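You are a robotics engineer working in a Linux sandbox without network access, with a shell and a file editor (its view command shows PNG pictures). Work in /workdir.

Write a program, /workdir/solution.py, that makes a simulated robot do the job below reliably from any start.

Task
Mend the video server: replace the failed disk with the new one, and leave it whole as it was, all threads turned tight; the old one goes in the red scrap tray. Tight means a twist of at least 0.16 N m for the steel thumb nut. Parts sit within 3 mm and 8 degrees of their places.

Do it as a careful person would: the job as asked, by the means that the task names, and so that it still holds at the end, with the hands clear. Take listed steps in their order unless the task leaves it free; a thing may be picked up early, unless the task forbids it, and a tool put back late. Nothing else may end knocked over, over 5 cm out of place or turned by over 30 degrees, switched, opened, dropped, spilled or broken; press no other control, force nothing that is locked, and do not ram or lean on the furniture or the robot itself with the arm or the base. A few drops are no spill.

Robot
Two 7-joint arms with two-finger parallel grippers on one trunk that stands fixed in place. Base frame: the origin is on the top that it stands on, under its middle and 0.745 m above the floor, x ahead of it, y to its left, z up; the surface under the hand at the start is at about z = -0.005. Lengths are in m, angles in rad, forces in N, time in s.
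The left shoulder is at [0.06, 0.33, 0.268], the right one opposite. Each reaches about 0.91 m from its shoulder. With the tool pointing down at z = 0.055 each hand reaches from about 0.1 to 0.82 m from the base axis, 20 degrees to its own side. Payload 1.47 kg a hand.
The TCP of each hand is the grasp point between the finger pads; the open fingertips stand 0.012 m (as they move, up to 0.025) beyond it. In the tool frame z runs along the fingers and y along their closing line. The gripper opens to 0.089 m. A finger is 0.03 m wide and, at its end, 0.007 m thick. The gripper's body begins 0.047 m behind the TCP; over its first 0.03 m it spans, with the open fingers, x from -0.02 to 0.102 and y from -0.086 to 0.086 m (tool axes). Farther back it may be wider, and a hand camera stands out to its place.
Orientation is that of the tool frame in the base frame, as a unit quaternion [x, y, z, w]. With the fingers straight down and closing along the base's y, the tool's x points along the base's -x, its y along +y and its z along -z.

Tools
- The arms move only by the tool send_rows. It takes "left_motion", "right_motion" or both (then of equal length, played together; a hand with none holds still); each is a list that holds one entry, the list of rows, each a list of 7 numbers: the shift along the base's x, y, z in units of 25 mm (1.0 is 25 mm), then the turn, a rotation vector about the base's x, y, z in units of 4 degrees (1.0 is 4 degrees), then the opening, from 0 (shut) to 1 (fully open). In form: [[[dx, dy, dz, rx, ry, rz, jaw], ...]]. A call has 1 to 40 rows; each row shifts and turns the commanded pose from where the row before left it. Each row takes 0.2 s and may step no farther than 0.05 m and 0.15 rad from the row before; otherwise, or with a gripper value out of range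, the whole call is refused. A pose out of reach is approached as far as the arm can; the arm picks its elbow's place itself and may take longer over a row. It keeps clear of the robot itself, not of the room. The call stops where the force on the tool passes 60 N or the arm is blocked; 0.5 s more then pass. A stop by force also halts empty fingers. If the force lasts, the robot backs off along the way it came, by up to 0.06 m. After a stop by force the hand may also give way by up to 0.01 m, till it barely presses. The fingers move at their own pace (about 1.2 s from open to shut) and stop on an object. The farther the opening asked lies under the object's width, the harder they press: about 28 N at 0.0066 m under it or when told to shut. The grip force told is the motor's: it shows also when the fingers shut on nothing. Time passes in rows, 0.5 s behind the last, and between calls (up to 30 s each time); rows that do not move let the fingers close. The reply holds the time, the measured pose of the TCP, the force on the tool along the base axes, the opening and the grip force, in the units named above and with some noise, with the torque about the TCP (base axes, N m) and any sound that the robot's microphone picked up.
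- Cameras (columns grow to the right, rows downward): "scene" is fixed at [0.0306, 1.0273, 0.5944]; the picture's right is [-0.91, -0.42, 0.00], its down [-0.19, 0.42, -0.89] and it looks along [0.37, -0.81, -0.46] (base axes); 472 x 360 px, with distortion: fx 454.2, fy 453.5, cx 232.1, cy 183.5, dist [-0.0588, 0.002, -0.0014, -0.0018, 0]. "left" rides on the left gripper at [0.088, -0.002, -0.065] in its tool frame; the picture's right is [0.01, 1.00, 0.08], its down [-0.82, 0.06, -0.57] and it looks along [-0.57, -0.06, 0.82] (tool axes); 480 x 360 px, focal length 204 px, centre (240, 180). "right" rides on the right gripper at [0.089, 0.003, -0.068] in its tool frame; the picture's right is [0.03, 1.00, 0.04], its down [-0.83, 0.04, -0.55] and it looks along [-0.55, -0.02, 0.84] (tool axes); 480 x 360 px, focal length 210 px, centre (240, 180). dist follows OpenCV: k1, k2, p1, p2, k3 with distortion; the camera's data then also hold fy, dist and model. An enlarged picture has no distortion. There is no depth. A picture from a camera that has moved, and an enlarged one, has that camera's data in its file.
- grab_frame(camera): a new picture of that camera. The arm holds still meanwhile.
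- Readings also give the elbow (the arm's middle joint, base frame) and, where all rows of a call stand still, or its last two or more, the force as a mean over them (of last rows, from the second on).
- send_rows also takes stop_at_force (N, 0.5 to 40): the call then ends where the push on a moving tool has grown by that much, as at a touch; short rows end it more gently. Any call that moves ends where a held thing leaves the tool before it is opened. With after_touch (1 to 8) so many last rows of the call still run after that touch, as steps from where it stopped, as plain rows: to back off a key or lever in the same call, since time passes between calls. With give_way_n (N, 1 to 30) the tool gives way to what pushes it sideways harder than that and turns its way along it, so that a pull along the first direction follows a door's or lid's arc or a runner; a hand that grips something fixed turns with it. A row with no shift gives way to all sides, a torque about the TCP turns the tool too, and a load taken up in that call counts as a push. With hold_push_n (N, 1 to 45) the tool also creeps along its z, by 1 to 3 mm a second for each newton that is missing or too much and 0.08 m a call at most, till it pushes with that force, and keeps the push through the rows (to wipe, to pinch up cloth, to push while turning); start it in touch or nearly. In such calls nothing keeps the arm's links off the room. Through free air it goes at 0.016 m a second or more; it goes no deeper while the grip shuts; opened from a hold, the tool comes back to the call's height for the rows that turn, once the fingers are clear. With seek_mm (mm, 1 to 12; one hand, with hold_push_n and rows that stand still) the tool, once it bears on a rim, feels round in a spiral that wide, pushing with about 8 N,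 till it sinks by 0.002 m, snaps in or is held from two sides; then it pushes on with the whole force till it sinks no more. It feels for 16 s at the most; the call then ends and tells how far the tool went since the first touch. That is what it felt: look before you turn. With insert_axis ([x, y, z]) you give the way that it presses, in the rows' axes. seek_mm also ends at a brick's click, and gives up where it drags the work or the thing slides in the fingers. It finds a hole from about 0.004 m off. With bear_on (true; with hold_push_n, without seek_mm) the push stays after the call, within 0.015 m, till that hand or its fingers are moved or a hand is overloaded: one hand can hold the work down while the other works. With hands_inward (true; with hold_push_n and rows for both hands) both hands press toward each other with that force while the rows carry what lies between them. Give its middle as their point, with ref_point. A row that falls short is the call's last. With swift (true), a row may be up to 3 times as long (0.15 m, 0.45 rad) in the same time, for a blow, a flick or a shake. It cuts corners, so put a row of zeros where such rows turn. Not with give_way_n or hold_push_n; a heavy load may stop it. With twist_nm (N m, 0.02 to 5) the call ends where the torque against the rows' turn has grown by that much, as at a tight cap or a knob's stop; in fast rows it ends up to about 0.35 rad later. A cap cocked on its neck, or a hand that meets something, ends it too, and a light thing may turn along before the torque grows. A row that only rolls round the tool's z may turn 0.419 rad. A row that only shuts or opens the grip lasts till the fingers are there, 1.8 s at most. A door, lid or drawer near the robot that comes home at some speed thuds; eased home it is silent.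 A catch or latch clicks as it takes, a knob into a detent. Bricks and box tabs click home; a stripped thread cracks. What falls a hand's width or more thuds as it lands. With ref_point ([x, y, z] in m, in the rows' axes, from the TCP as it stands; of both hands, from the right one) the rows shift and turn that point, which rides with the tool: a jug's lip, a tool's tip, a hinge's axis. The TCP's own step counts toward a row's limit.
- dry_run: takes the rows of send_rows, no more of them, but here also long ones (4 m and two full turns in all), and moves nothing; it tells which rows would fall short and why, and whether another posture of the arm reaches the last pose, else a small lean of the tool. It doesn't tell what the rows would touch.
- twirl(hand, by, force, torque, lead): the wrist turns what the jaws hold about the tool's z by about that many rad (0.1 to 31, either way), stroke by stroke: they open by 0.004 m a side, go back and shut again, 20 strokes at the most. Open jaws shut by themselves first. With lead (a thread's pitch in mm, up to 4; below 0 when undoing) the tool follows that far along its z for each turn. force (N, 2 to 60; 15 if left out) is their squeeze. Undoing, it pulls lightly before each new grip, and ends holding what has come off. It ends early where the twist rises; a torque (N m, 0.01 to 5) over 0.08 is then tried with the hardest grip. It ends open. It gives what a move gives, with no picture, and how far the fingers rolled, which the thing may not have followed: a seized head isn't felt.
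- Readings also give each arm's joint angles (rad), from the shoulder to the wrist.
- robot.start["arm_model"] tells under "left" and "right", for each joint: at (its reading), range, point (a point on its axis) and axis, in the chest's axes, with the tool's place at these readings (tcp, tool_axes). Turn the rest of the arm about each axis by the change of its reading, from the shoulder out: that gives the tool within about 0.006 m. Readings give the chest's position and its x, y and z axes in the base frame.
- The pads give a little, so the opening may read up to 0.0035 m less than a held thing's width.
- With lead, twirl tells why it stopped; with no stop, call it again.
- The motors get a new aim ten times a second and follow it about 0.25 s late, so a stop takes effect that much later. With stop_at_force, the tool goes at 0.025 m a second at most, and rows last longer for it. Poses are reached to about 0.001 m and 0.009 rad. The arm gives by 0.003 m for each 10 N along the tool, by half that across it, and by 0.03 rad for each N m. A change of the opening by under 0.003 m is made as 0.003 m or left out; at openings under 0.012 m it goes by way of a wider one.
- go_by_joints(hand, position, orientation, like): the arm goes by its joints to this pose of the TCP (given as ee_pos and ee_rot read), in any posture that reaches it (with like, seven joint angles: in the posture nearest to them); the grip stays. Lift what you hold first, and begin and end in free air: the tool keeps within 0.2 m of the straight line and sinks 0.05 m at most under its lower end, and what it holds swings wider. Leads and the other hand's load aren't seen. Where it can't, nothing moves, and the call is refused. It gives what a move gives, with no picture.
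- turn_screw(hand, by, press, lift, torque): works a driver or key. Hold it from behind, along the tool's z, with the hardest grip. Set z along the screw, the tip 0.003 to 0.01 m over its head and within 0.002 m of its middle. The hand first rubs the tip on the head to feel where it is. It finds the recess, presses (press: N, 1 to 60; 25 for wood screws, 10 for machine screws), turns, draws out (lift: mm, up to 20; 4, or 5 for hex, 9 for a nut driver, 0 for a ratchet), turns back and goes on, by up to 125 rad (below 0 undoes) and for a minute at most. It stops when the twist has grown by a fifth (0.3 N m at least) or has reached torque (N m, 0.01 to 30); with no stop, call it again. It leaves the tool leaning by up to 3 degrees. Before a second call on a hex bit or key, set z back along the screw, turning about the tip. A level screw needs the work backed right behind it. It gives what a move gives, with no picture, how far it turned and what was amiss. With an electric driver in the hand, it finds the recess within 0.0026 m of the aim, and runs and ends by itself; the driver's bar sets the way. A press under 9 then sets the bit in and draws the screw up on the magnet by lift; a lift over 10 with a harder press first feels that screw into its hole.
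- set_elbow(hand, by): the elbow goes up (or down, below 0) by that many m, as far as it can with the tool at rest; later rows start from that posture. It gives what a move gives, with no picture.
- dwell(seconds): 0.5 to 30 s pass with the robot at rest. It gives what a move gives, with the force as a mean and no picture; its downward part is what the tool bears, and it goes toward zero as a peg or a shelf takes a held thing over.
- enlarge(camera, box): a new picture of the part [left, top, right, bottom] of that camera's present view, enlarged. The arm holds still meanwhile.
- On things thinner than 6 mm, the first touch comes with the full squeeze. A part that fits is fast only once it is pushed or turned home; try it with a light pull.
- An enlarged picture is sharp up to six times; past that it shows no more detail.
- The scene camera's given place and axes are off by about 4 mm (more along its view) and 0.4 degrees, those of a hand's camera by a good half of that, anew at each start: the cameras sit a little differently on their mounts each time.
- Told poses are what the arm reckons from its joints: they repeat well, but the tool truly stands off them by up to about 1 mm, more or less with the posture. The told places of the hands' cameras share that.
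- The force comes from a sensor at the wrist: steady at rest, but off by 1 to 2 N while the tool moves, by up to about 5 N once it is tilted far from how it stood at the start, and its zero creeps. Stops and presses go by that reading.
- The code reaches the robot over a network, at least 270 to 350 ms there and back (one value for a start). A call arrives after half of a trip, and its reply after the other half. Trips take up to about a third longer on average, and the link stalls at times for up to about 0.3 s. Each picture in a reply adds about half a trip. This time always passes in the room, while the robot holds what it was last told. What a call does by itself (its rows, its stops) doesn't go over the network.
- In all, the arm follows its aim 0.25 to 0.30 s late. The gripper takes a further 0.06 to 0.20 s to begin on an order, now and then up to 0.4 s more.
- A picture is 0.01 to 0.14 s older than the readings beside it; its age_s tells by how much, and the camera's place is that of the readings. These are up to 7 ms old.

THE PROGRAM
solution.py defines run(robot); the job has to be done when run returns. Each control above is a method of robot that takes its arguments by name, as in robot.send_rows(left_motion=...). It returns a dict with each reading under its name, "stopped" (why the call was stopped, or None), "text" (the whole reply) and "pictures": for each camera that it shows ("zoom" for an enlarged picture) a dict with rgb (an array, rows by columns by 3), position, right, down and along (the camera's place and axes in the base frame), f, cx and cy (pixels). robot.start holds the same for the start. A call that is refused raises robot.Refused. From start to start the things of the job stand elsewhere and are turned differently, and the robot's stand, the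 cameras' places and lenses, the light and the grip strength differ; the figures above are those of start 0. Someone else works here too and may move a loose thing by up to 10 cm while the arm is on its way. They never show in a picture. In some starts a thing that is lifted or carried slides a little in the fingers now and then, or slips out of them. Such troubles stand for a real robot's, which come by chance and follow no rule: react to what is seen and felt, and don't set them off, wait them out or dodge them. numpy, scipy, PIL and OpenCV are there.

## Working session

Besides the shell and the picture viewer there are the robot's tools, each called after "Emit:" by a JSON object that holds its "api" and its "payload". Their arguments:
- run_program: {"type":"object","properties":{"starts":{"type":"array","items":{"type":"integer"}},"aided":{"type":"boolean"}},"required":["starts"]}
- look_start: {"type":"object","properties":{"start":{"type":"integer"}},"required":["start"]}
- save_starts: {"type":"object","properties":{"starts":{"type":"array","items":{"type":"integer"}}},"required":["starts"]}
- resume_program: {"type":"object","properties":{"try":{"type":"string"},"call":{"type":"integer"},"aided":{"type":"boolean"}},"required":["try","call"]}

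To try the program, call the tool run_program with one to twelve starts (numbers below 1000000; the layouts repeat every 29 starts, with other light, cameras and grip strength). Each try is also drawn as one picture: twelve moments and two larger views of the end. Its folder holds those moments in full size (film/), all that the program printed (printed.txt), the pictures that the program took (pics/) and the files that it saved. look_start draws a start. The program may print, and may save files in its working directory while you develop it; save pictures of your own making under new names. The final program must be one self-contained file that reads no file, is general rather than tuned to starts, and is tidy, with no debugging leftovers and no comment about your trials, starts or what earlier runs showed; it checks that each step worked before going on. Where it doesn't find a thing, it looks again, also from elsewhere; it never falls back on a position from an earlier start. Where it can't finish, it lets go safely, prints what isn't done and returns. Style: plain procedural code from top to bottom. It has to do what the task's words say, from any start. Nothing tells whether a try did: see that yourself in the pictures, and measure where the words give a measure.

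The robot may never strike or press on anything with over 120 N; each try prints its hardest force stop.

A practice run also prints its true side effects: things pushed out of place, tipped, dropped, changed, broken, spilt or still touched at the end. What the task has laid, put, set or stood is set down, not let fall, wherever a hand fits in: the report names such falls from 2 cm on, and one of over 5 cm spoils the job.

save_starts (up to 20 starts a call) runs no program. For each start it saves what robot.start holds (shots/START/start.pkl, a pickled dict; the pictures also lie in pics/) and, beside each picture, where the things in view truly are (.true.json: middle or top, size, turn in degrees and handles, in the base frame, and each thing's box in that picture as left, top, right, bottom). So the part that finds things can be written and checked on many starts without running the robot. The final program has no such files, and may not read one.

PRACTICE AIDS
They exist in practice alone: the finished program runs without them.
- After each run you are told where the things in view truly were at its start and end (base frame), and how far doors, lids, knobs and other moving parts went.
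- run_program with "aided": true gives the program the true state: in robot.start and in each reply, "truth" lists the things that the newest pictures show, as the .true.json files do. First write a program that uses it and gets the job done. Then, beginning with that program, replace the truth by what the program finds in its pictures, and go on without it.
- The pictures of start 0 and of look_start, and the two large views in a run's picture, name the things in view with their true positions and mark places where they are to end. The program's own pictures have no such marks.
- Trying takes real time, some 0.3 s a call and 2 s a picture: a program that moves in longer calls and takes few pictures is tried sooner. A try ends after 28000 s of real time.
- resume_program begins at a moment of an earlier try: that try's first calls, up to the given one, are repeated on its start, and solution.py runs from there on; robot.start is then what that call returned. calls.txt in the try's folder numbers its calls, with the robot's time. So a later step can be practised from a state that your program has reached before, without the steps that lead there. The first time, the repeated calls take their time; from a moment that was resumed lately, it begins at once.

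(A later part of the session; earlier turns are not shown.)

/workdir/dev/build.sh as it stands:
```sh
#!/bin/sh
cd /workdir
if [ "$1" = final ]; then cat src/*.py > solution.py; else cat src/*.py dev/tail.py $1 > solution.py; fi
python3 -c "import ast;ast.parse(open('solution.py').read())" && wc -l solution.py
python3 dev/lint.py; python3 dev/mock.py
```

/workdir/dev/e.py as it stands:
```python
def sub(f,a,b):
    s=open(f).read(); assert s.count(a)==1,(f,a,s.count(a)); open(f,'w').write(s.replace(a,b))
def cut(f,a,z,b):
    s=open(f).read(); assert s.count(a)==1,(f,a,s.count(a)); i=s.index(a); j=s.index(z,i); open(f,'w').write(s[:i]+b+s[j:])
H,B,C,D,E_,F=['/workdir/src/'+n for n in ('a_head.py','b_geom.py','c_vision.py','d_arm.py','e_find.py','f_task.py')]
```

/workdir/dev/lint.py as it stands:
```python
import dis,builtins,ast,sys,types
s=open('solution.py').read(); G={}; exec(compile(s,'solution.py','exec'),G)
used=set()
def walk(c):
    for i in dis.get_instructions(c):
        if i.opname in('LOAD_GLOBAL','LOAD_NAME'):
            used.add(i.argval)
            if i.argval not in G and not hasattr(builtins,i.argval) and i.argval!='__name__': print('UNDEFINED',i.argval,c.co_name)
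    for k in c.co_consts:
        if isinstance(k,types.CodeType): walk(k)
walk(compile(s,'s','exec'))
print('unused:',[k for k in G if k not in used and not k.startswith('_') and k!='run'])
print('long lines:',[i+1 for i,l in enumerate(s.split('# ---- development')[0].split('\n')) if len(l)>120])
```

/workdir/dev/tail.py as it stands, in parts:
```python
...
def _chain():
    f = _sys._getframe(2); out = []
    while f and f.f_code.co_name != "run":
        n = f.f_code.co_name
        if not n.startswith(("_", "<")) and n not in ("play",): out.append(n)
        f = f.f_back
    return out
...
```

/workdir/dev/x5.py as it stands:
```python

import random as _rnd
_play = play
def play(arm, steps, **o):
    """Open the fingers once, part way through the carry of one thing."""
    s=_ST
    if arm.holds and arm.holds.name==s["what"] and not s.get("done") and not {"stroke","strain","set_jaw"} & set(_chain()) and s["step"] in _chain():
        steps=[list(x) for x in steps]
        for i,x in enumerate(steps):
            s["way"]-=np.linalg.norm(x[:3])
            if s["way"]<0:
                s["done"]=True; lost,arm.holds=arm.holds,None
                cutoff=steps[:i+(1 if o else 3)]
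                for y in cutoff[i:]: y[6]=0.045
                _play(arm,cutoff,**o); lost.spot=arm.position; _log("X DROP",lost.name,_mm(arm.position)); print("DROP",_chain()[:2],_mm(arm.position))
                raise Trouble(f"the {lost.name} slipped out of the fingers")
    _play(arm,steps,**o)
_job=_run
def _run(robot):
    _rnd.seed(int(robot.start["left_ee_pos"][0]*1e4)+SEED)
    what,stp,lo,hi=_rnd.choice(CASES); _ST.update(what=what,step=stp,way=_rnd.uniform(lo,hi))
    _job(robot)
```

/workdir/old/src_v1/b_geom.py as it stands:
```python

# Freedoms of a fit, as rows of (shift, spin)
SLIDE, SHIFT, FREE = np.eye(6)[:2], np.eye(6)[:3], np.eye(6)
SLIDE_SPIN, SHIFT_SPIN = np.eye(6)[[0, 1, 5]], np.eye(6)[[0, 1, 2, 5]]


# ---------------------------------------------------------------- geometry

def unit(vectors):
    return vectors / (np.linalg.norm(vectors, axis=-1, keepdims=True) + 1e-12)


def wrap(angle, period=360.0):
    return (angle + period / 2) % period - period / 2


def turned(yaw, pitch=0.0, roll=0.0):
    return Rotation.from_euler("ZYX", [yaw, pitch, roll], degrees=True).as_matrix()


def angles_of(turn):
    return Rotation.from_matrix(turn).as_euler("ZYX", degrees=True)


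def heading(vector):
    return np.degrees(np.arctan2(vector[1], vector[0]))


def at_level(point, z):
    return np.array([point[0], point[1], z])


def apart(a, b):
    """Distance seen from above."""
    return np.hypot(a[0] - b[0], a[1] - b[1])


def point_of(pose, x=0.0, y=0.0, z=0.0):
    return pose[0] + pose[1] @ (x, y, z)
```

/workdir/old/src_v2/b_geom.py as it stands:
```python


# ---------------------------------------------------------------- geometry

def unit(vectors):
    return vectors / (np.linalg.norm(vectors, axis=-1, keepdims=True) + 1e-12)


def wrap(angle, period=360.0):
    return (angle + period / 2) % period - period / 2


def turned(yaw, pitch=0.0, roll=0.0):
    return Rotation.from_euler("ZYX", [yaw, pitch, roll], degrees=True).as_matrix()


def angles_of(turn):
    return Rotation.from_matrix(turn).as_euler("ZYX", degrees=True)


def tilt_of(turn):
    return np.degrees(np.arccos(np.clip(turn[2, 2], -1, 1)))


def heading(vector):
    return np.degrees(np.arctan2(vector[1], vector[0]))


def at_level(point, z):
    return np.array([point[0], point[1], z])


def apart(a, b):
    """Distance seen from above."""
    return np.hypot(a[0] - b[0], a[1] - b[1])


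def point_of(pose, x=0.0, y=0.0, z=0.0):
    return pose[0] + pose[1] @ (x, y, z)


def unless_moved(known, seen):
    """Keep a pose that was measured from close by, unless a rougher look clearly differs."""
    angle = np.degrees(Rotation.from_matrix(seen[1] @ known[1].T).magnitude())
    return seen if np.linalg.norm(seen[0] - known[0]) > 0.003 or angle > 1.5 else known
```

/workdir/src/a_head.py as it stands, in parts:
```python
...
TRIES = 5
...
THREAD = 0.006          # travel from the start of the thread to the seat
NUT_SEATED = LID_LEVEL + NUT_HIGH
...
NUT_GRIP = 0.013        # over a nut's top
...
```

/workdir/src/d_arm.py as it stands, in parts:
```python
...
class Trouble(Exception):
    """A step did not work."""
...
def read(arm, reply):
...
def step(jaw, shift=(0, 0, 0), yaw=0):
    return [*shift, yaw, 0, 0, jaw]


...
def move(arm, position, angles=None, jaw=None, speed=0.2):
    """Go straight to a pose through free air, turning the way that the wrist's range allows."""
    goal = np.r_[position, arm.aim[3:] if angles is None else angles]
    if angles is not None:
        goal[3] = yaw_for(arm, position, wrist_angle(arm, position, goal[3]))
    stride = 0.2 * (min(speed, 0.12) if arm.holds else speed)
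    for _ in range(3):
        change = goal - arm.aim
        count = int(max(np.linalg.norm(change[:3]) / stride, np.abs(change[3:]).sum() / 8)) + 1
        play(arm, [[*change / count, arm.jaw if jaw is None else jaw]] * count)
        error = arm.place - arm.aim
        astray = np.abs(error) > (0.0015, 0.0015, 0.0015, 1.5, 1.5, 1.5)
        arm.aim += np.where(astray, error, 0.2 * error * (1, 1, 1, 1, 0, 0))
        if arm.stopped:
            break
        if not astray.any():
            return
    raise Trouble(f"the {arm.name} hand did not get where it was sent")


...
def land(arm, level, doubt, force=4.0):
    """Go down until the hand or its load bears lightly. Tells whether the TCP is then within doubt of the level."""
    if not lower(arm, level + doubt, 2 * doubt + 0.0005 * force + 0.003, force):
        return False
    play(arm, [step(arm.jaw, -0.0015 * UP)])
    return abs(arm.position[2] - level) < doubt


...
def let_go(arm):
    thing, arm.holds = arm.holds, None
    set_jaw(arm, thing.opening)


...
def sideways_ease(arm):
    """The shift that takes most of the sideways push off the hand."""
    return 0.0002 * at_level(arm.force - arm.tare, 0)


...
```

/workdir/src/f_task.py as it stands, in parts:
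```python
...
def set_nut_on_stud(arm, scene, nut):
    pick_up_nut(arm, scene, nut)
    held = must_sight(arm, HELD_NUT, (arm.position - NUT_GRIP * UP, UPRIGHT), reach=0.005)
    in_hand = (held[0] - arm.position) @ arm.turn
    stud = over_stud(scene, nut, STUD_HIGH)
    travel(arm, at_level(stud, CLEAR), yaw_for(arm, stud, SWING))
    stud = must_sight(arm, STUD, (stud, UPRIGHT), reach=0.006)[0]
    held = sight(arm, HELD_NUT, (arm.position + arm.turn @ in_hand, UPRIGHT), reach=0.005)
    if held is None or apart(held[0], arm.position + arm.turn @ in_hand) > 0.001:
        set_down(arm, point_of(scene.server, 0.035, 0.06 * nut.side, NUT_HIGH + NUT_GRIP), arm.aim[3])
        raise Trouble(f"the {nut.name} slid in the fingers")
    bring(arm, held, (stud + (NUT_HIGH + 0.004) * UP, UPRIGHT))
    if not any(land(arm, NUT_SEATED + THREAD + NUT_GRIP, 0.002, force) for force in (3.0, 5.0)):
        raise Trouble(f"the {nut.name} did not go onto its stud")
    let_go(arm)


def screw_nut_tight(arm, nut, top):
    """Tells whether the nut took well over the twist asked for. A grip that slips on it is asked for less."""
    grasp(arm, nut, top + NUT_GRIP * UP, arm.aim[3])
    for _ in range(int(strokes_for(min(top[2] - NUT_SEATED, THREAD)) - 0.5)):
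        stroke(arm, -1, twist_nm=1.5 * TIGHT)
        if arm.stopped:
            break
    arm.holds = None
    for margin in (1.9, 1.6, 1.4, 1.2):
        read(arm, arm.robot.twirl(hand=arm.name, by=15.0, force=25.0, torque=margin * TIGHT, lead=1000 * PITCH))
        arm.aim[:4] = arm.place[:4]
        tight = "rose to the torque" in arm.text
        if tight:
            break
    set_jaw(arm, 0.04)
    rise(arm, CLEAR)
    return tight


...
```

View /workdir/dev/s.png

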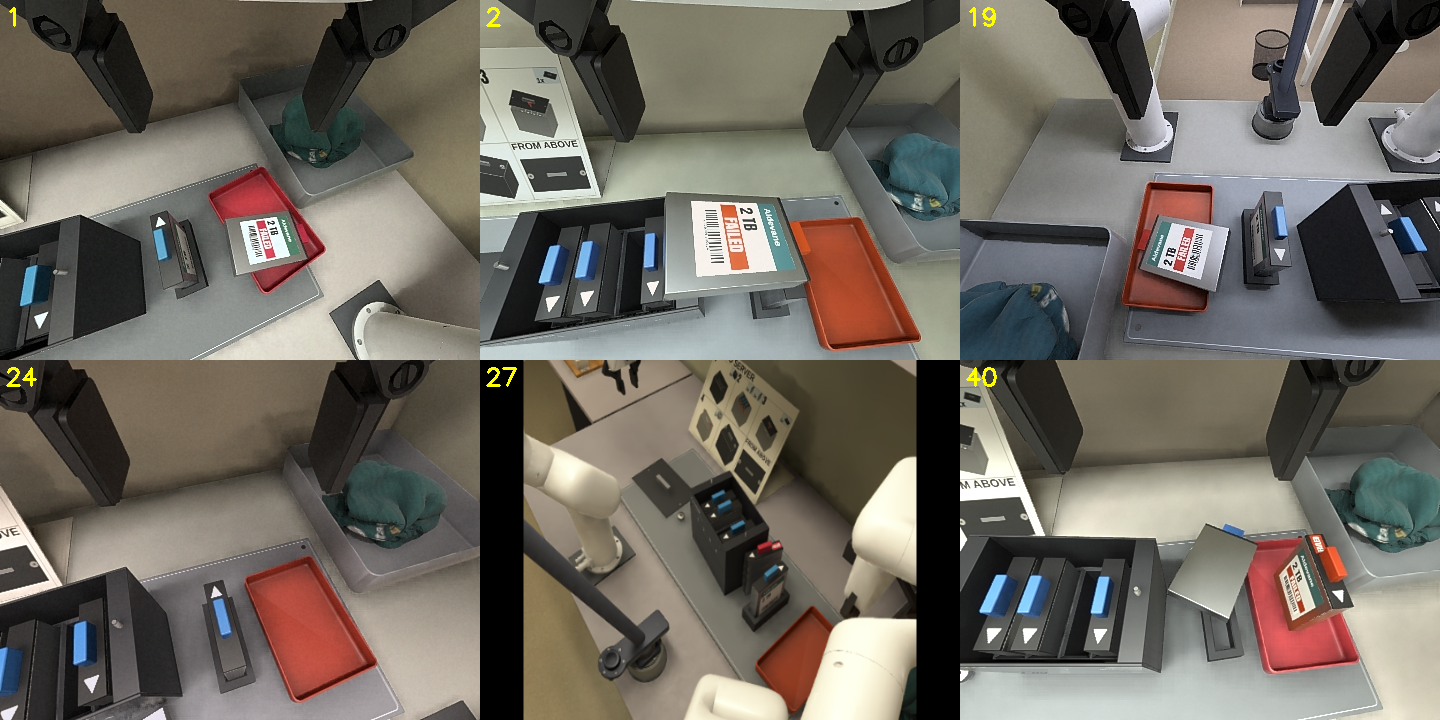

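```bash
cd /workdir && python3 - <<'E'
exec(open('dev/e.py').read())
sub(D,'''    stride = 0.2 * (min(speed, 0.12) if arm.holds else speed)
''','''    stride, before = 0.2 * (min(speed, 0.12) if arm.holds else speed), arm.force
''')
sub(D,'''        if arm.stopped:
            break
        if not astray.any():
            return
''','''        if not (astray.any() or arm.stopped):
            return
        if arm.stopped or np.linalg.norm(arm.force - before) > 10:
            break
''')
cut(F,'    if not any(land(arm, NUT_SEATED','\n\ndef screw_nut_tight','''    for force in (3.0, 4.0, 5.0, 5.0):
        if land(arm, NUT_SEATED + THREAD + NUT_GRIP, 0.002, force):
            let_go(arm)
            return
        play(arm, [step(0, sideways_ease(arm))])
    raise Trouble(f"the {nut.name} did not go onto its stud")
''')
sub('dev/x5.py','if s["way"]<0:','if s["way"]<0 and arm.aim[2]+sum(y[2] for y in steps[:i+1])<s["z"]:')
sub('dev/x5.py','what,stp,lo,hi=_rnd.choice(CASES); _ST.update(what=what,','what,stp,lo,hi,z=_rnd.choice(CASES); _ST.update(z=z,what=what,')
sub('dev/x5.py','print("DROP",_chain()[:2],','print("DROP",')
E
cat > dev/x6.py <<'E'
SEED=1; TRIES=3
CASES=[("failed disk","scrap_failed_disk",0.3,0.3,0.235),("lid","take_lid_off",0.03,0.11,1),("lid","put_lid_on",0.45,0.56,1),("lid","take_lid_off",0.05,0.14,1),
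("right nut","take_nut_off",0.08,0.25,1),("left nut","put_nut_on",0.3,0.35,1),("right nut","put_nut_on",0.33,0.53,1)]
E
sh dev/build.sh "dev/x5.py dev/x6.py"
```

```text
1232 solution.py
unused: []
long lines: []
mock: 221 calls 549s: The server is mended.
mock faults ok
```

Emit:
{"api": "run_program", "payload": {"starts": [29,30,31,32,33,34,35,36,37,38,39,41], "aided": true}}

```text
start 29: the program ran to its end; ended at 697 s after 265 calls; force stops 0; side effects: none; picture: runs/025_start29/film.png
truly, at the start (base frame, m): server lid middle [0.355, 0.097, 0.202], turned -73.0 degrees; new disk middle [0.359, -0.093, 0.089], turned -86.0 degrees; steel thumb nut middle [0.328, 0.187, 0.201], turned -73.0 degrees; steel thumb nut middle [0.382, 0.007, 0.201], turned -73.0 degrees; red scrap tray top [0.373, -0.237, 0.009], turned 96.0 degrees; video server middle [0.355, 0.097, 0.104], turned -73.0 degrees; red scrap tray middle [0.373, -0.237, 0.021], turned 96.0 degrees; grey kitting board middle [0.34, 0.096, 0.02], turned -84.0 degrees
truly, at the end (base frame, m): server lid middle [0.352, 0.432, 0.017], turned -88.0 degrees; server disk middle [0.339, 0.149, 0.101], turned -73.0 degrees; server disk middle [0.35, 0.115, 0.101], turned -73.0 degrees; new disk middle [0.36, 0.08, 0.101], turned -73.0 degrees; server disk middle [0.37, 0.046, 0.101], turned -73.0 degrees; steel thumb nut middle [0.385, 0.293, 0.013], turned 25.0 degrees; steel thumb nut middle [0.325, 0.293, 0.013], turned 44.0 degrees; failed disk middle [0.371, -0.237, 0.093], turned -85.0 degrees; red scrap tray top [0.373, -0.237, 0.009], turned 96.0 degrees; red scrap tray middle [0.373, -0.237, 0.021], turned 96.0 degrees; server leaflet middle [0.603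, 0.474, 0.127], turned -84.0 degrees; teal t-shirt middle [0.583, -0.488, 0.04], its own corners (two of the hem, then the upper outer ends) [[0.594, -0.617, 0.001], [0.559, -0.479, 0.0], [0.718, -0.575, 0.0], [0.529, -0.57, 0.0]], the middle of its top edge [0.601, -0.353, 0.004], 13% lying open; grey tote middle [0.603, -0.486, 0.043], turned 6.0 degrees
DROP (355.7,207.9,255.2)
taking off the lid: the lid slipped out of the fingers
putting on the lid: the lid did not go over the studs
putting on the lid: the lid did not go over the studs
putting on the lid: the lid did not go over the studs
Not done: putting on the lid, screwing on the right nut, screwing on the left nut

start 30: the program ran to its end; ended at 913 s after 335 calls; force stops 0; side effects: none; picture: runs/025_start30/film.png
truly, at the start (base frame, m): server lid middle [0.377, 0.136, 0.202], turned -98.0 degrees; new disk middle [0.352, -0.056, 0.09], turned 85.0 degrees; steel thumb nut middle [0.391, 0.229, 0.201], turned -98.0 degrees; steel thumb nut middle [0.364, 0.043, 0.201], turned -98.0 degrees; red scrap tray top [0.34, -0.2, 0.009], turned 88.0 degrees; relay middle [0.425, -0.087, 0.749], turned -95.0 degrees; brass thumb nut middle [0.419, -0.156, 0.743], turned -95.0 degrees; video server middle [0.377, 0.136, 0.105], turned -98.0 degrees; terminal block middle [0.468, 0.326, 0.748], turned -95.0 degrees; terminal block middle [0.471, 0.363, 0.748], turned -95.0 degrees; green kitting board middle [0.552, 0.119, 0.735], turned -95.0 degrees; steel power box middle [0.552, 0.119, 0.773], turned -95.0 degrees; terminal block middle [0.474, 0.4, 0.748], turned -95.0 degrees; terminal block middle [0.477, 0.437, 0.748], turned -95.0 degrees; grey kitting board middle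 [0.367, 0.134, 0.02], turned -95.0 degrees; terminal block middle [0.48, 0.474, 0.748], turned -95.0 degrees
truly, at the end (base frame, m): server lid middle [0.379, 0.137, 0.202], turned -99.0 degrees; steel thumb nut middle [0.392, 0.23, 0.201], turned -21.0 degrees; steel thumb nut middle [0.365, 0.044, 0.201], turned -77.0 degrees; failed disk middle [0.341, -0.198, 0.094], turned -92.0 degrees; red scrap tray top [0.34, -0.2, 0.009], turned 88.0 degrees; red scrap tray middle [0.34, -0.2, 0.022], turned 88.0 degrees; teal t-shirt middle [0.502, -0.485, 0.04], its own corners (two of the hem, then the upper outer ends) [[0.491, -0.613, 0.001], [0.481, -0.471, 0.0], [0.621, -0.594, 0.0], [0.436, -0.555, 0.0]], the middle of its top edge [0.545, -0.355, 0.004], 13% lying open; grey tote middle [0.523, -0.486, 0.039], turned -5.0 degrees; video server middle [0.379, 0.137, 0.105], turned -98.0 degrees; terminal block middle [0.48, 0.474, 0.748], turned -95.0 degrees; terminal block middle [0.477, 0.437, 0.748], turned -95.0 degrees; terminal block middle [0.483, 0.511, 0.748], turned -95.0 degrees; server leaflet middle [0.692, 0.445, 0.128], turned -94.0 degrees; terminal block middle [0.474, 0.4, 0.748], turned -95.0 degrees
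taking off the right nut: the right nut slipped out of the fingers
DROP (375.5,246.7,254.9)
taking off the lid: the lid slipped out of the fingers
The server is mended.

start 31: the program ran to its end; ended at 922 s after 331 calls; force stops 1, the hardest at 60 N; side effects: none; picture: runs/025_start31/film.png
truly, at the start (base frame, m): server lid middle [0.325, 0.114, 0.203], turned -86.0 degrees; new disk middle [0.32, -0.104, 0.091], turned 90.0 degrees; steel thumb nut middle [0.319, 0.208, 0.202], turned -86.0 degrees; steel thumb nut middle [0.331, 0.02, 0.202], turned -86.0 degrees; red scrap tray top [0.309, -0.252, 0.01], turned 90.0 degrees; video server middle [0.325, 0.114, 0.106], turned -86.0 degrees; red scrap tray middle [0.309, -0.252, 0.023], turned 90.0 degrees
truly, at the end (base frame, m): server lid middle [0.327, 0.115, 0.203], turned -87.0 degrees; steel thumb nut middle [0.32, 0.208, 0.202], turned -15.0 degrees; steel thumb nut middle [0.331, 0.02, 0.202], turned -17.0 degrees; failed disk middle [0.299, -0.253, 0.094], turned -90.0 degrees; red scrap tray top [0.296, -0.252, 0.01], turned 90.0 degrees; red scrap tray middle [0.296, -0.252, 0.023], turned 90.0 degrees; server leaflet middle [0.611, 0.448, 0.129], turned -89.0 degrees; teal t-shirt middle [0.506, -0.519, 0.041], its own corners (two of the hem, then the upper outer ends) [[0.505, -0.647, 0.002], [0.483, -0.507, 0.001], [0.632, -0.618, 0.001], [0.445, -0.595, 0.001]], the middle of its top edge [0.537, -0.386, 0.004], 13% lying open; grey tote middle [0.526, -0.518, 0.039], turned 0.0 degrees; video server middle [0.326, 0.114, 0.105], turned -87.0 degrees
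DROP (309.2,-254.4,244.1)
scrapping the failed disk: the failed disk slipped out of the fingers
The server is mended.

start 32: the program ran to its end; ended at 961 s after 322 calls; force stops 0; side effects: none; picture: runs/025_start32/film.png
truly, at the start (base frame, m): server lid middle [0.335, 0.076, 0.204], turned -83.0 degrees; new disk middle [0.346, -0.143, 0.092], turned 93.0 degrees; steel thumb nut middle [0.323, 0.169, 0.203], turned -83.0 degrees; steel thumb nut middle [0.347, -0.017, 0.203], turned -83.0 degrees; red scrap tray top [0.361, -0.269, 0.012], turned 95.0 degrees; video server middle [0.335, 0.076, 0.107], turned -83.0 degrees; grey kitting board middle [0.337, 0.047, 0.022], turned -87.0 degrees; server leaflet middle [0.614, 0.39, 0.13], turned -87.0 degrees
truly, at the end (base frame, m): server lid middle [0.336, 0.076, 0.204], turned -82.0 degrees; steel thumb nut middle [0.323, 0.169, 0.203], turned 55.0 degrees; steel thumb nut middle [0.348, -0.017, 0.203], turned -28.0 degrees; failed disk middle [0.363, -0.269, 0.096], turned -85.0 degrees; red scrap tray top [0.361, -0.269, 0.012], turned 95.0 degrees; red scrap tray middle [0.361, -0.269, 0.026], turned 95.0 degrees; server leaflet middle [0.614, 0.39, 0.13], turned -87.0 degrees; teal t-shirt middle [0.55, -0.549, 0.042], its own corners (two of the hem, then the upper outer ends) [[0.555, -0.678, 0.003], [0.526, -0.539, 0.003], [0.681, -0.642, 0.003], [0.492, -0.628, 0.003]], the middle of its top edge [0.575, -0.415, 0.006], 13% lying open
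taking off the left nut: the left nut slipped out of the fingers
taking off the left nut: the left hand did not get where it was sent
DROP (335.0,210.0,254.8)
taking off the lid: the lid slipped out of the fingers
The server is mended.

start 33: the program ran to its end; ended at 1101 s after 392 calls; force stops 0; side effects: none; picture: runs/025_start33/film.png
truly, at the start (base frame, m): server lid middle [0.346, 0.146, 0.205], turned -78.0 degrees; new disk middle [0.348, -0.03, 0.093], turned 94.0 degrees; steel thumb nut middle [0.327, 0.238, 0.204], turned -78.0 degrees; steel thumb nut middle [0.365, 0.054, 0.204], turned -78.0 degrees; red scrap tray top [0.364, -0.17, 0.012], turned 97.0 degrees; teal t-shirt middle [0.56, -0.432, 0.043], its own corners (two of the hem, then the upper outer ends) [[0.568, -0.561, 0.004], [0.536, -0.422, 0.004], [0.693, -0.523, 0.003], [0.504, -0.512, 0.003]], the middle of its top edge [0.583, -0.298, 0.007], 13% lying open; video server middle [0.346, 0.146, 0.108], turned -78.0 degrees; grey tote middle [0.581, -0.431, 0.044], turned 4.0 degrees; red scrap tray middle [0.364, -0.17, 0.025], turned 97.0 degrees; grey kitting board middle [0.336, 0.159, 0.023], turned -86.0 degrees
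truly, at the end (base frame, m): server lid middle [0.347, 0.146, 0.205], turned -78.0 degrees; steel thumb nut middle [0.328, 0.238, 0.204], turned -22.0 degrees; steel thumb nut middle [0.366, 0.054, 0.204], turned 29.0 degrees; failed disk middle [0.364, -0.17, 0.096], turned -84.0 degrees; red scrap tray top [0.364, -0.17, 0.012], turned 97.0 degrees; red scrap tray middle [0.364, -0.17, 0.025], turned 97.0 degrees; server leaflet middle [0.604, 0.478, 0.131], turned -84.0 degrees; teal t-shirt middle [0.56, -0.432, 0.043], its own corners (two of the hem, then the upper outer ends) [[0.568, -0.561, 0.004], [0.536, -0.422, 0.004], [0.693, -0.523, 0.003], [0.504, -0.512, 0.003]], the middle of its top edge [0.583, -0.298, 0.007], 13% lying open; video server middle [0.347, 0.146, 0.108], turned -78.0 degrees; grey tote middle [0.581, -0.431, 0.044], turned 4.0 degrees
DROP (366.3,54.8,255.1)
screwing on the right nut: the right nut slipped out of the fingers
screwing on the right nut: the right nut slipped out of the fingers
The server is mended.

start 34: the program ran to its end; ended at 518 s after 186 calls; force stops 0; side effects: none; picture: runs/025_start34/film.png
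truly, at the start (base frame, m): server lid middle [0.39, 0.124, 0.197], turned -94.0 degrees; new disk middle [0.388, -0.044, 0.085], turned 94.0 degrees; steel thumb nut middle [0.396, 0.217, 0.196], turned -94.0 degrees; steel thumb nut middle [0.384, 0.03, 0.196], turned -94.0 degrees; red scrap tray top [0.398, -0.162, 0.004], turned 91.0 degrees; relay middle [0.464, -0.064, 0.744], turned -86.0 degrees; brass thumb nut middle [0.469, -0.134, 0.738], turned -86.0 degrees; video server middle [0.39, 0.124, 0.1], turned -94.0 degrees; terminal block middle [0.447, 0.351, 0.743], turned -86.0 degrees; green kitting board middle [0.56, 0.158, 0.73], turned -86.0 degrees; steel power box middle [0.56, 0.158, 0.768], turned -86.0 degrees; terminal block middle [0.444, 0.388, 0.743], turned -86.0 degrees; terminal block middle [0.442, 0.425, 0.743], turned -86.0 degrees; grey kitting board middle [0.375, 0.146, 0.015], turned -86.0 degrees; terminal block middle [0.439, 0.462, 0.743], turned -86.0 degrees; red scrap tray middle [0.398, -0.162, 0.017], turned 91.0 degrees
truly, at the end (base frame, m): server lid middle [0.389, 0.458, 0.012], turned -90.0 degrees; server disk middle [0.393, 0.177, 0.097], turned -94.0 degrees; server disk middle [0.391, 0.142, 0.097], turned -94.0 degrees; new disk middle [0.388, -0.044, 0.085], turned 94.0 degrees; server disk middle [0.386, 0.07, 0.097], turned -94.0 degrees; steel thumb nut middle [0.419, 0.318, 0.008], turned -22.0 degrees; steel thumb nut middle [0.359, 0.319, 0.008], turned -107.0 degrees; failed disk middle [0.233, -0.155, 0.065], turned -84.0 degrees; red scrap tray top [0.398, -0.162, 0.004], turned 91.0 degrees; red scrap tray middle [0.398, -0.162, 0.017], turned 91.0 degrees; server leaflet middle [0.643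, 0.506, 0.123], turned -89.0 degrees; teal t-shirt middle [0.599, -0.446, 0.035], its own corners (two of the hem, then the upper outer ends) [[0.607, -0.575, -0.004], [0.576, -0.436, -0.004], [0.732, -0.537, -0.004], [0.544, -0.526, -0.005]], the middle of its top edge [0.622, -0.312, -0.001], 13% lying open; terminal block middle [0.437, 0.498, 0.743], turned -86.0 degrees; terminal block middle [0.439, 0.462, 0.743], turned -86.0 degrees; terminal block middle [0.434, 0.535, 0.743], turned -86.0 degrees; terminal block middle [0.442, 0.425, 0.743], turned -86.0 degrees
taking off the lid: the lid slipped out of the fingers
DROP (399.3,-162.3,254.5)
scrapping the failed disk: the failed disk slipped out of the fingers
scrapping the failed disk: the disk was not found
scrapping the failed disk: the disk was not found
Not done: scrapping the failed disk, fitting the new disk, parking the right hand, putting on the lid, screwing on the right nut, screwing on the left nut

start 35: the program ran to its end; ended at 356 s after 137 calls; force stops 0; side effects: none; picture: runs/025_start35/film.png
truly, at the start (base frame, m): server lid middle [0.361, 0.06, 0.202], turned -96.0 degrees; new disk middle [0.347, -0.102, 0.09], turned 87.0 degrees; steel thumb nut middle [0.37, 0.153, 0.201], turned -96.0 degrees; steel thumb nut middle [0.352, -0.034, 0.201], turned -96.0 degrees; red scrap tray top [0.346, -0.245, 0.009], turned 92.0 degrees; video server middle [0.361, 0.06, 0.105], turned -96.0 degrees; grey kitting board middle [0.356, 0.088, 0.02], turned -93.0 degrees; terminal block middle [0.45, 0.283, 0.748], turned -93.0 degrees; green kitting board middle [0.541, 0.079, 0.735], turned -93.0 degrees; steel power box middle [0.541, 0.079, 0.773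], turned -93.0 degrees; terminal block middle [0.452, 0.32, 0.748], turned -93.0 degrees; red fuse middle [0.531, 0.28, 0.746], turned -93.0 degrees; terminal block middle [0.454, 0.357, 0.748], turned -93.0 degrees; red fuse middle [0.532, 0.316, 0.746], turned -93.0 degrees
truly, at the end (base frame, m): server lid middle [0.361, 0.06, 0.202], turned -96.0 degrees; new disk middle [0.347, -0.102, 0.09], turned 87.0 degrees; steel thumb nut middle [0.391, 0.255, 0.013], turned -18.0 degrees; steel thumb nut middle [0.347, 0.222, 0.013], turned -162.0 degrees; red scrap tray top [0.346, -0.245, 0.009], turned 92.0 degrees; red scrap tray middle [0.346, -0.245, 0.022], turned 92.0 degrees; teal t-shirt middle [0.511, -0.526, 0.04], its own corners (two of the hem, then the upper outer ends) [[0.504, -0.655, 0.001], [0.489, -0.513, 0.001], [0.632, -0.631, 0.001], [0.446, -0.599, 0.0]], the middle of its top edge [0.549, -0.395, 0.004], 13% lying open; grey tote middle [0.531, -0.526, 0.043], turned -3.0 degrees; terminal block middle [0.458, 0.431, 0.748], turned -93.0 degrees; server leaflet middle [0.671, 0.384, 0.128], turned -92.0 degrees; terminal block middle [0.456, 0.394, 0.748], turned -93.0 degrees
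taking off the right nut: the right nut slipped out of the fingers
taking off the right nut: the right nut slipped out of the fingers
taking off the right nut: the right nut slipped out of the fingers
Not done: taking off the right nut, taking off the lid, parking the left hand, finding the failed disk, scrapping the failed disk, fitting the new disk, parking the right hand, putting on the lid, screwing on the right nut, screwing on the left nut

start 36: the program ran to its end; ended at 1036 s after 359 calls; force stops 0; side effects: none; picture: runs/025_start36/film.png
truly, at the start (base frame, m): server lid middle [0.327, -0.014, 0.201], turned -97.0 degrees; new disk middle [0.314, -0.192, 0.088], turned 87.0 degrees; steel thumb nut middle [0.338, 0.079, 0.2], turned -97.0 degrees; steel thumb nut middle [0.316, -0.108, 0.2], turned -97.0 degrees; red scrap tray top [0.312, -0.345, 0.008], turned 89.0 degrees; video server middle [0.327, -0.014, 0.103], turned -97.0 degrees; green kitting board middle [0.509, -0.013, 0.733], turned -93.0 degrees; steel power box middle [0.509, -0.013, 0.771], turned -93.0 degrees; terminal block middle [0.421, 0.193, 0.746], turned -93.0 degrees; terminal block middle [0.423, 0.23, 0.746], turned -93.0 degrees; red scrap tray middle [0.312, -0.345, 0.021], turned 89.0 degrees; terminal block middle [0.425, 0.267, 0.746], turned -93.0 degrees; grey kitting board middle [0.324, -0.002, 0.019], turned -93.0 degrees; terminal block middle [0.427, 0.304, 0.746], turned -93.0 degrees
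truly, at the end (base frame, m): server lid middle [0.327, -0.014, 0.201], turned -97.0 degrees; steel thumb nut middle [0.338, 0.079, 0.2], turned -19.0 degrees; steel thumb nut middle [0.316, -0.108, 0.2], turned -59.0 degrees; failed disk middle [0.312, -0.347, 0.092], turned -90.0 degrees; red scrap tray top [0.312, -0.345, 0.008], turned 89.0 degrees; red scrap tray middle [0.312, -0.345, 0.021], turned 89.0 degrees; video server middle [0.327, -0.014, 0.103], turned -97.0 degrees; server leaflet middle [0.632, 0.333, 0.126], turned -96.0 degrees; teal t-shirt middle [0.474, -0.617, 0.039], its own corners (two of the hem, then the upper outer ends) [[0.466, -0.746, 0.0], [0.452, -0.604, -0.001], [0.595, -0.723, -0.001], [0.409, -0.689, -0.001]], the middle of its top edge [0.513, -0.486, 0.002], 13% lying open; terminal block middle [0.431, 0.378, 0.746], turned -93.0 degrees
DROP (328.2,72.5,255.4)
taking off the lid: the lid slipped out of the fingers
scrapping the failed disk: the failed disk did not come to stand where it should
screwing on the right nut: the right nut slipped out of the fingers
The server is mended.

start 37: the program ran to its end; ended at 944 s after 320 calls; force stops 0; side effects: none; picture: runs/025_start37/film.png
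truly, at the start (base frame, m): server lid middle [0.385, 0.125, 0.206], turned -96.0 degrees; new disk middle [0.368, -0.081, 0.094], turned 85.0 degrees; steel thumb nut middle [0.395, 0.218, 0.205], turned -96.0 degrees; steel thumb nut middle [0.375, 0.031, 0.205], turned -96.0 degrees; red scrap tray top [0.369, -0.209, 0.013], turned 86.0 degrees; video server middle [0.385, 0.125, 0.109], turned -96.0 degrees; red scrap tray middle [0.369, -0.209, 0.026], turned 86.0 degrees; grey kitting board middle [0.383, 0.108, 0.024], turned -95.0 degrees
truly, at the end (base frame, m): server lid middle [0.386, 0.125, 0.206], turned -96.0 degrees; steel thumb nut middle [0.395, 0.218, 0.205], turned -25.0 degrees; steel thumb nut middle [0.375, 0.031, 0.205], turned 8.0 degrees; failed disk middle [0.369, -0.209, 0.097], turned -95.0 degrees; red scrap tray top [0.369, -0.209, 0.013], turned 86.0 degrees; red scrap tray middle [0.369, -0.209, 0.026], turned 86.0 degrees; teal t-shirt middle [0.519, -0.51, 0.044], its own corners (two of the hem, then the upper outer ends) [[0.508, -0.638, 0.004], [0.497, -0.497, 0.004], [0.637, -0.619, 0.004], [0.452, -0.581, 0.004]], the middle of its top edge [0.561, -0.381, 0.007], 13% lying open; grey tote middle [0.54, -0.511, 0.042], turned -5.0 degrees; video server middle [0.385, 0.125, 0.108], turned -96.0 degrees
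DROP (374.5,53.9,255.4)
screwing on the right nut: the right nut slipped out of the fingers
The server is mended.

start 38: the program ran to its end; ended at 474 s after 166 calls; force stops 0; side effects: nvr failed was dropped, not set down; picture: runs/025_start38/film.png
truly, at the start (base frame, m): server lid middle [0.355, 0.08, 0.2], turned -79.0 degrees; new disk middle [0.366, -0.109, 0.088], turned 96.0 degrees; steel thumb nut middle [0.337, 0.172, 0.199], turned -79.0 degrees; steel thumb nut middle [0.374, -0.013, 0.199], turned -79.0 degrees; red scrap tray top [0.393, -0.229, 0.007], turned 102.0 degrees; video server middle [0.355, 0.08, 0.103], turned -79.0 degrees; relay middle [0.443, -0.126, 0.747], turned -84.0 degrees; brass thumb nut middle [0.451, -0.195, 0.741], turned -84.0 degrees; grey kitting board middle [0.345, 0.08, 0.018], turned -84.0 degrees; green kitting board middle [0.529, 0.1, 0.733], turned -84.0 degrees; terminal block middle [0.408, 0.288, 0.746], turned -84.0 degrees; steel power box middle [0.529, 0.1, 0.771], turned -84.0 degrees; terminal block middle [0.404, 0.325, 0.746], turned -84.0 degrees; terminal block middle [0.4, 0.362, 0.746], turned -84.0 degrees
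truly, at the end (base frame, m): server lid middle [0.355, 0.415, 0.015], turned -90.0 degrees; server disk middle [0.345, 0.133, 0.1], turned -79.0 degrees; server disk middle [0.352, 0.097, 0.1], turned -79.0 degrees; new disk middle [0.366, -0.109, 0.087], turned 96.0 degrees; server disk middle [0.366, 0.027, 0.1], turned -79.0 degrees; steel thumb nut middle [0.386, 0.274, 0.011], turned 20.0 degrees; steel thumb nut middle [0.325, 0.275, 0.011], turned 37.0 degrees; failed disk middle [0.228, -0.291, 0.067], turned -79.0 degrees; red scrap tray top [0.394, -0.229, 0.007], turned 102.0 degrees; red scrap tray middle [0.394, -0.229, 0.021], turned 102.0 degrees; server leaflet middle [0.611, 0.411, 0.126], turned -84.0 degrees; terminal block middle [0.388, 0.472, 0.746], turned -84.0 degrees; terminal block middle [0.392, 0.435, 0.746], turned -84.0 degrees; terminal block middle [0.396, 0.399, 0.746], turned -84.0 degrees; teal t-shirt middle [0.594, -0.502, 0.038], its own corners (two of the hem, then the upper outer ends) [[0.607, -0.63, -0.001], [0.57, -0.493, -0.002], [0.731, -0.587, -0.002], [0.542, -0.584, -0.002]], the middle of its top edge [0.611, -0.367, 0.002], 13% lying open; terminal block middle [0.4, 0.362, 0.746], turned -84.0 degrees
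DROP (394.5,-230.7,244.4)
scrapping the failed disk: the failed disk slipped out of the fingers
scrapping the failed disk: the disk was not found
scrapping the failed disk: the disk was not found
Not done: scrapping the failed disk, fitting the new disk, parking the right hand, putting on the lid, screwing on the right nut, screwing on the left nut

start 39: the program ran to its end; ended at 908 s after 312 calls; force stops 0; side effects: none; picture: runs/025_start39/film.png
truly, at the start (base frame, m): server lid middle [0.366, 0.12, 0.198], turned -82.0 degrees; new disk middle [0.373, -0.067, 0.086], turned 93.0 degrees; steel thumb nut middle [0.353, 0.213, 0.197], turned -82.0 degrees; steel thumb nut middle [0.38, 0.027, 0.197], turned -82.0 degrees; red scrap tray top [0.382, -0.212, 0.005], turned 93.0 degrees; video server middle [0.366, 0.12, 0.101], turned -82.0 degrees; terminal block middle [0.435, 0.327, 0.744], turned -87.0 degrees; terminal block middle [0.432, 0.364, 0.744], turned -87.0 degrees; green kitting board middle [0.546, 0.134, 0.731], turned -87.0 degrees; steel power box middle [0.546, 0.134, 0.769], turned -87.0 degrees; grey kitting board middle [0.362, 0.123, 0.016], turned -87.0 degrees; terminal block middle [0.43, 0.401, 0.744], turned -87.0 degrees; terminal block middle [0.428, 0.438, 0.744], turned -87.0 degrees; red scrap tray middle [0.382, -0.212, 0.018], turned 93.0 degrees
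truly, at the end (base frame, m): server lid middle [0.366, 0.121, 0.198], turned -82.0 degrees; steel thumb nut middle [0.353, 0.213, 0.197], turned -42.0 degrees; steel thumb nut middle [0.38, 0.027, 0.197], turned -13.0 degrees; failed disk middle [0.381, -0.212, 0.09], turned -86.0 degrees; red scrap tray top [0.382, -0.212, 0.005], turned 93.0 degrees; red scrap tray middle [0.382, -0.212, 0.018], turned 93.0 degrees; server leaflet middle [0.636, 0.5, 0.124], turned -87.0 degrees; teal t-shirt middle [0.582, -0.47, 0.036], its own corners (two of the hem, then the upper outer ends) [[0.589, -0.599, -0.003], [0.559, -0.46, -0.004], [0.715, -0.562, -0.004], [0.526, -0.55, -0.004]], the middle of its top edge [0.606, -0.336, 0.0], 13% lying open; terminal block middle [0.426, 0.475, 0.744], turned -87.0 degrees; terminal block middle [0.423, 0.512, 0.744], turned -87.0 degrees; terminal block middle [0.428, 0.438, 0.744], turned -87.0 degrees; terminal block middle [0.43, 0.401, 0.744], turned -87.0 degrees; video server middle [0.366, 0.12, 0.101], turned -82.0 degrees; terminal block middle [0.432, 0.364, 0.744], turned -87.0 degrees; grey tote middle [0.603, -0.469, 0.034], turned 3.0 degrees
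DROP (367.0,182.4,254.8)
taking off the lid: the lid slipped out of the fingers
The server is mended.

start 41: the program ran to its end; ended at 476 s after 164 calls; force stops 0; side effects: none; picture: runs/025_start41/film.png
truly, at the start (base frame, m): server lid middle [0.335, 0.141, 0.206], turned -80.0 degrees; new disk middle [0.355, -0.06, 0.093], turned 91.0 degrees; steel thumb nut middle [0.318, 0.233, 0.205], turned -80.0 degrees; steel thumb nut middle [0.352, 0.048, 0.205], turned -80.0 degrees; red scrap tray top [0.364, -0.194, 0.013], turned 82.0 degrees; video server middle [0.335, 0.141, 0.108], turned -80.0 degrees; grey kitting board middle [0.352, 0.13, 0.024], turned -89.0 degrees; green kitting board middle [0.537, 0.133, 0.738], turned -89.0 degrees
truly, at the end (base frame, m): server lid middle [0.41, 0.385, 0.021], turned 71.0 degrees; server disk middle [0.325, 0.194, 0.106], turned -80.0 degrees; server disk middle [0.332, 0.159, 0.106], turned -80.0 degrees; new disk middle [0.355, -0.06, 0.093], turned 91.0 degrees; server disk middle [0.345, 0.088, 0.106], turned -80.0 degrees; steel thumb nut middle [0.306, 0.335, 0.017], turned 29.0 degrees; failed disk middle [0.338, 0.123, 0.106], turned -80.0 degrees; red scrap tray top [0.364, -0.194, 0.013], turned 82.0 degrees; red scrap tray middle [0.364, -0.194, 0.027], turned 82.0 degrees; teal t-shirt middle [0.545, -0.472, 0.043], its own corners (two of the hem, then the upper outer ends) [[0.547, -0.601, 0.004], [0.522, -0.461, 0.004], [0.673, -0.57, 0.004], [0.486, -0.549, 0.004]], the middle of its top edge [0.575, -0.339, 0.007], 13% lying open; server leaflet middle [0.64, 0.493, 0.132], turned -88.0 degrees; grey tote middle [0.566, -0.471, 0.041], turned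 1.0 degrees; video server middle [0.335, 0.141, 0.108], turned -80.0 degrees; terminal block middle [0.431, 0.517, 0.751], turned -89.0 degrees
DROP (334.4,298.5,254.1)
taking off the lid: the lid slipped out of the fingers
taking off the lid: the fingers did not close on the lid
taking off the lid: the fingers did not close on the lid
Not done: taking off the lid, parking the left hand, finding the failed disk, scrapping the failed disk, fitting the new disk, parking the right hand, putting on the lid, screwing on the right nut, screwing on the left nut
```

```bash
cd /workdir && ls && ls runs | tail -5 && ls runs/025* | head -30 && wc -l src/*.py && cat dev/build.sh dev/l.sh
```

```text
dev
log.txt
old
pics
runs
shots
solution.py
src
start0
025_start36
025_start37
025_start38
025_start39
025_start41
runs/025_start29:
calls.txt
film
film.png
log.txt
pics
printed.txt
solution.py

runs/025_start30:
calls.txt
film
film.png
log.txt
pics
printed.txt
solution.py

runs/025_start31:
calls.txt
film
film.png
log.txt
pics
printed.txt
solution.py

runs/025_start32:
calls.txt
film
   69 src/a_head.py
   50 src/b_geom.py
  226 src/c_vision.py
  228 src/d_arm.py
  181 src/e_find.py
  386 src/f_task.py
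 1140 total
#!/bin/sh
cd /workdir
if [ "$1" = final ]; then cat src/*.py > solution.py; else cat src/*.py dev/tail.py $1 > solution.py; fi
python3 -c "import ast;ast.parse(open('solution.py').read())" && wc -l solution.py
python3 dev/lint.py; python3 dev/mock.py
#!/bin/sh
# l.sh start from to [pattern]
d=$1; case $d in runs*) ;; *) d=$(ls -d runs/*_start$1 | tail -1);; esac
awk -v a=$2 -v b=$3 '$1>=a && $1<=b' $d/log.txt | grep -E "${4:- (M|V|R|X) }" | sed 's/ M / /; s/_edges//; s/ (0.0,0.0,0.0)//; s/ [0-9.]*s$//; s/^ *//; s/  */ /g' | cut -c1-${5:-140}
```

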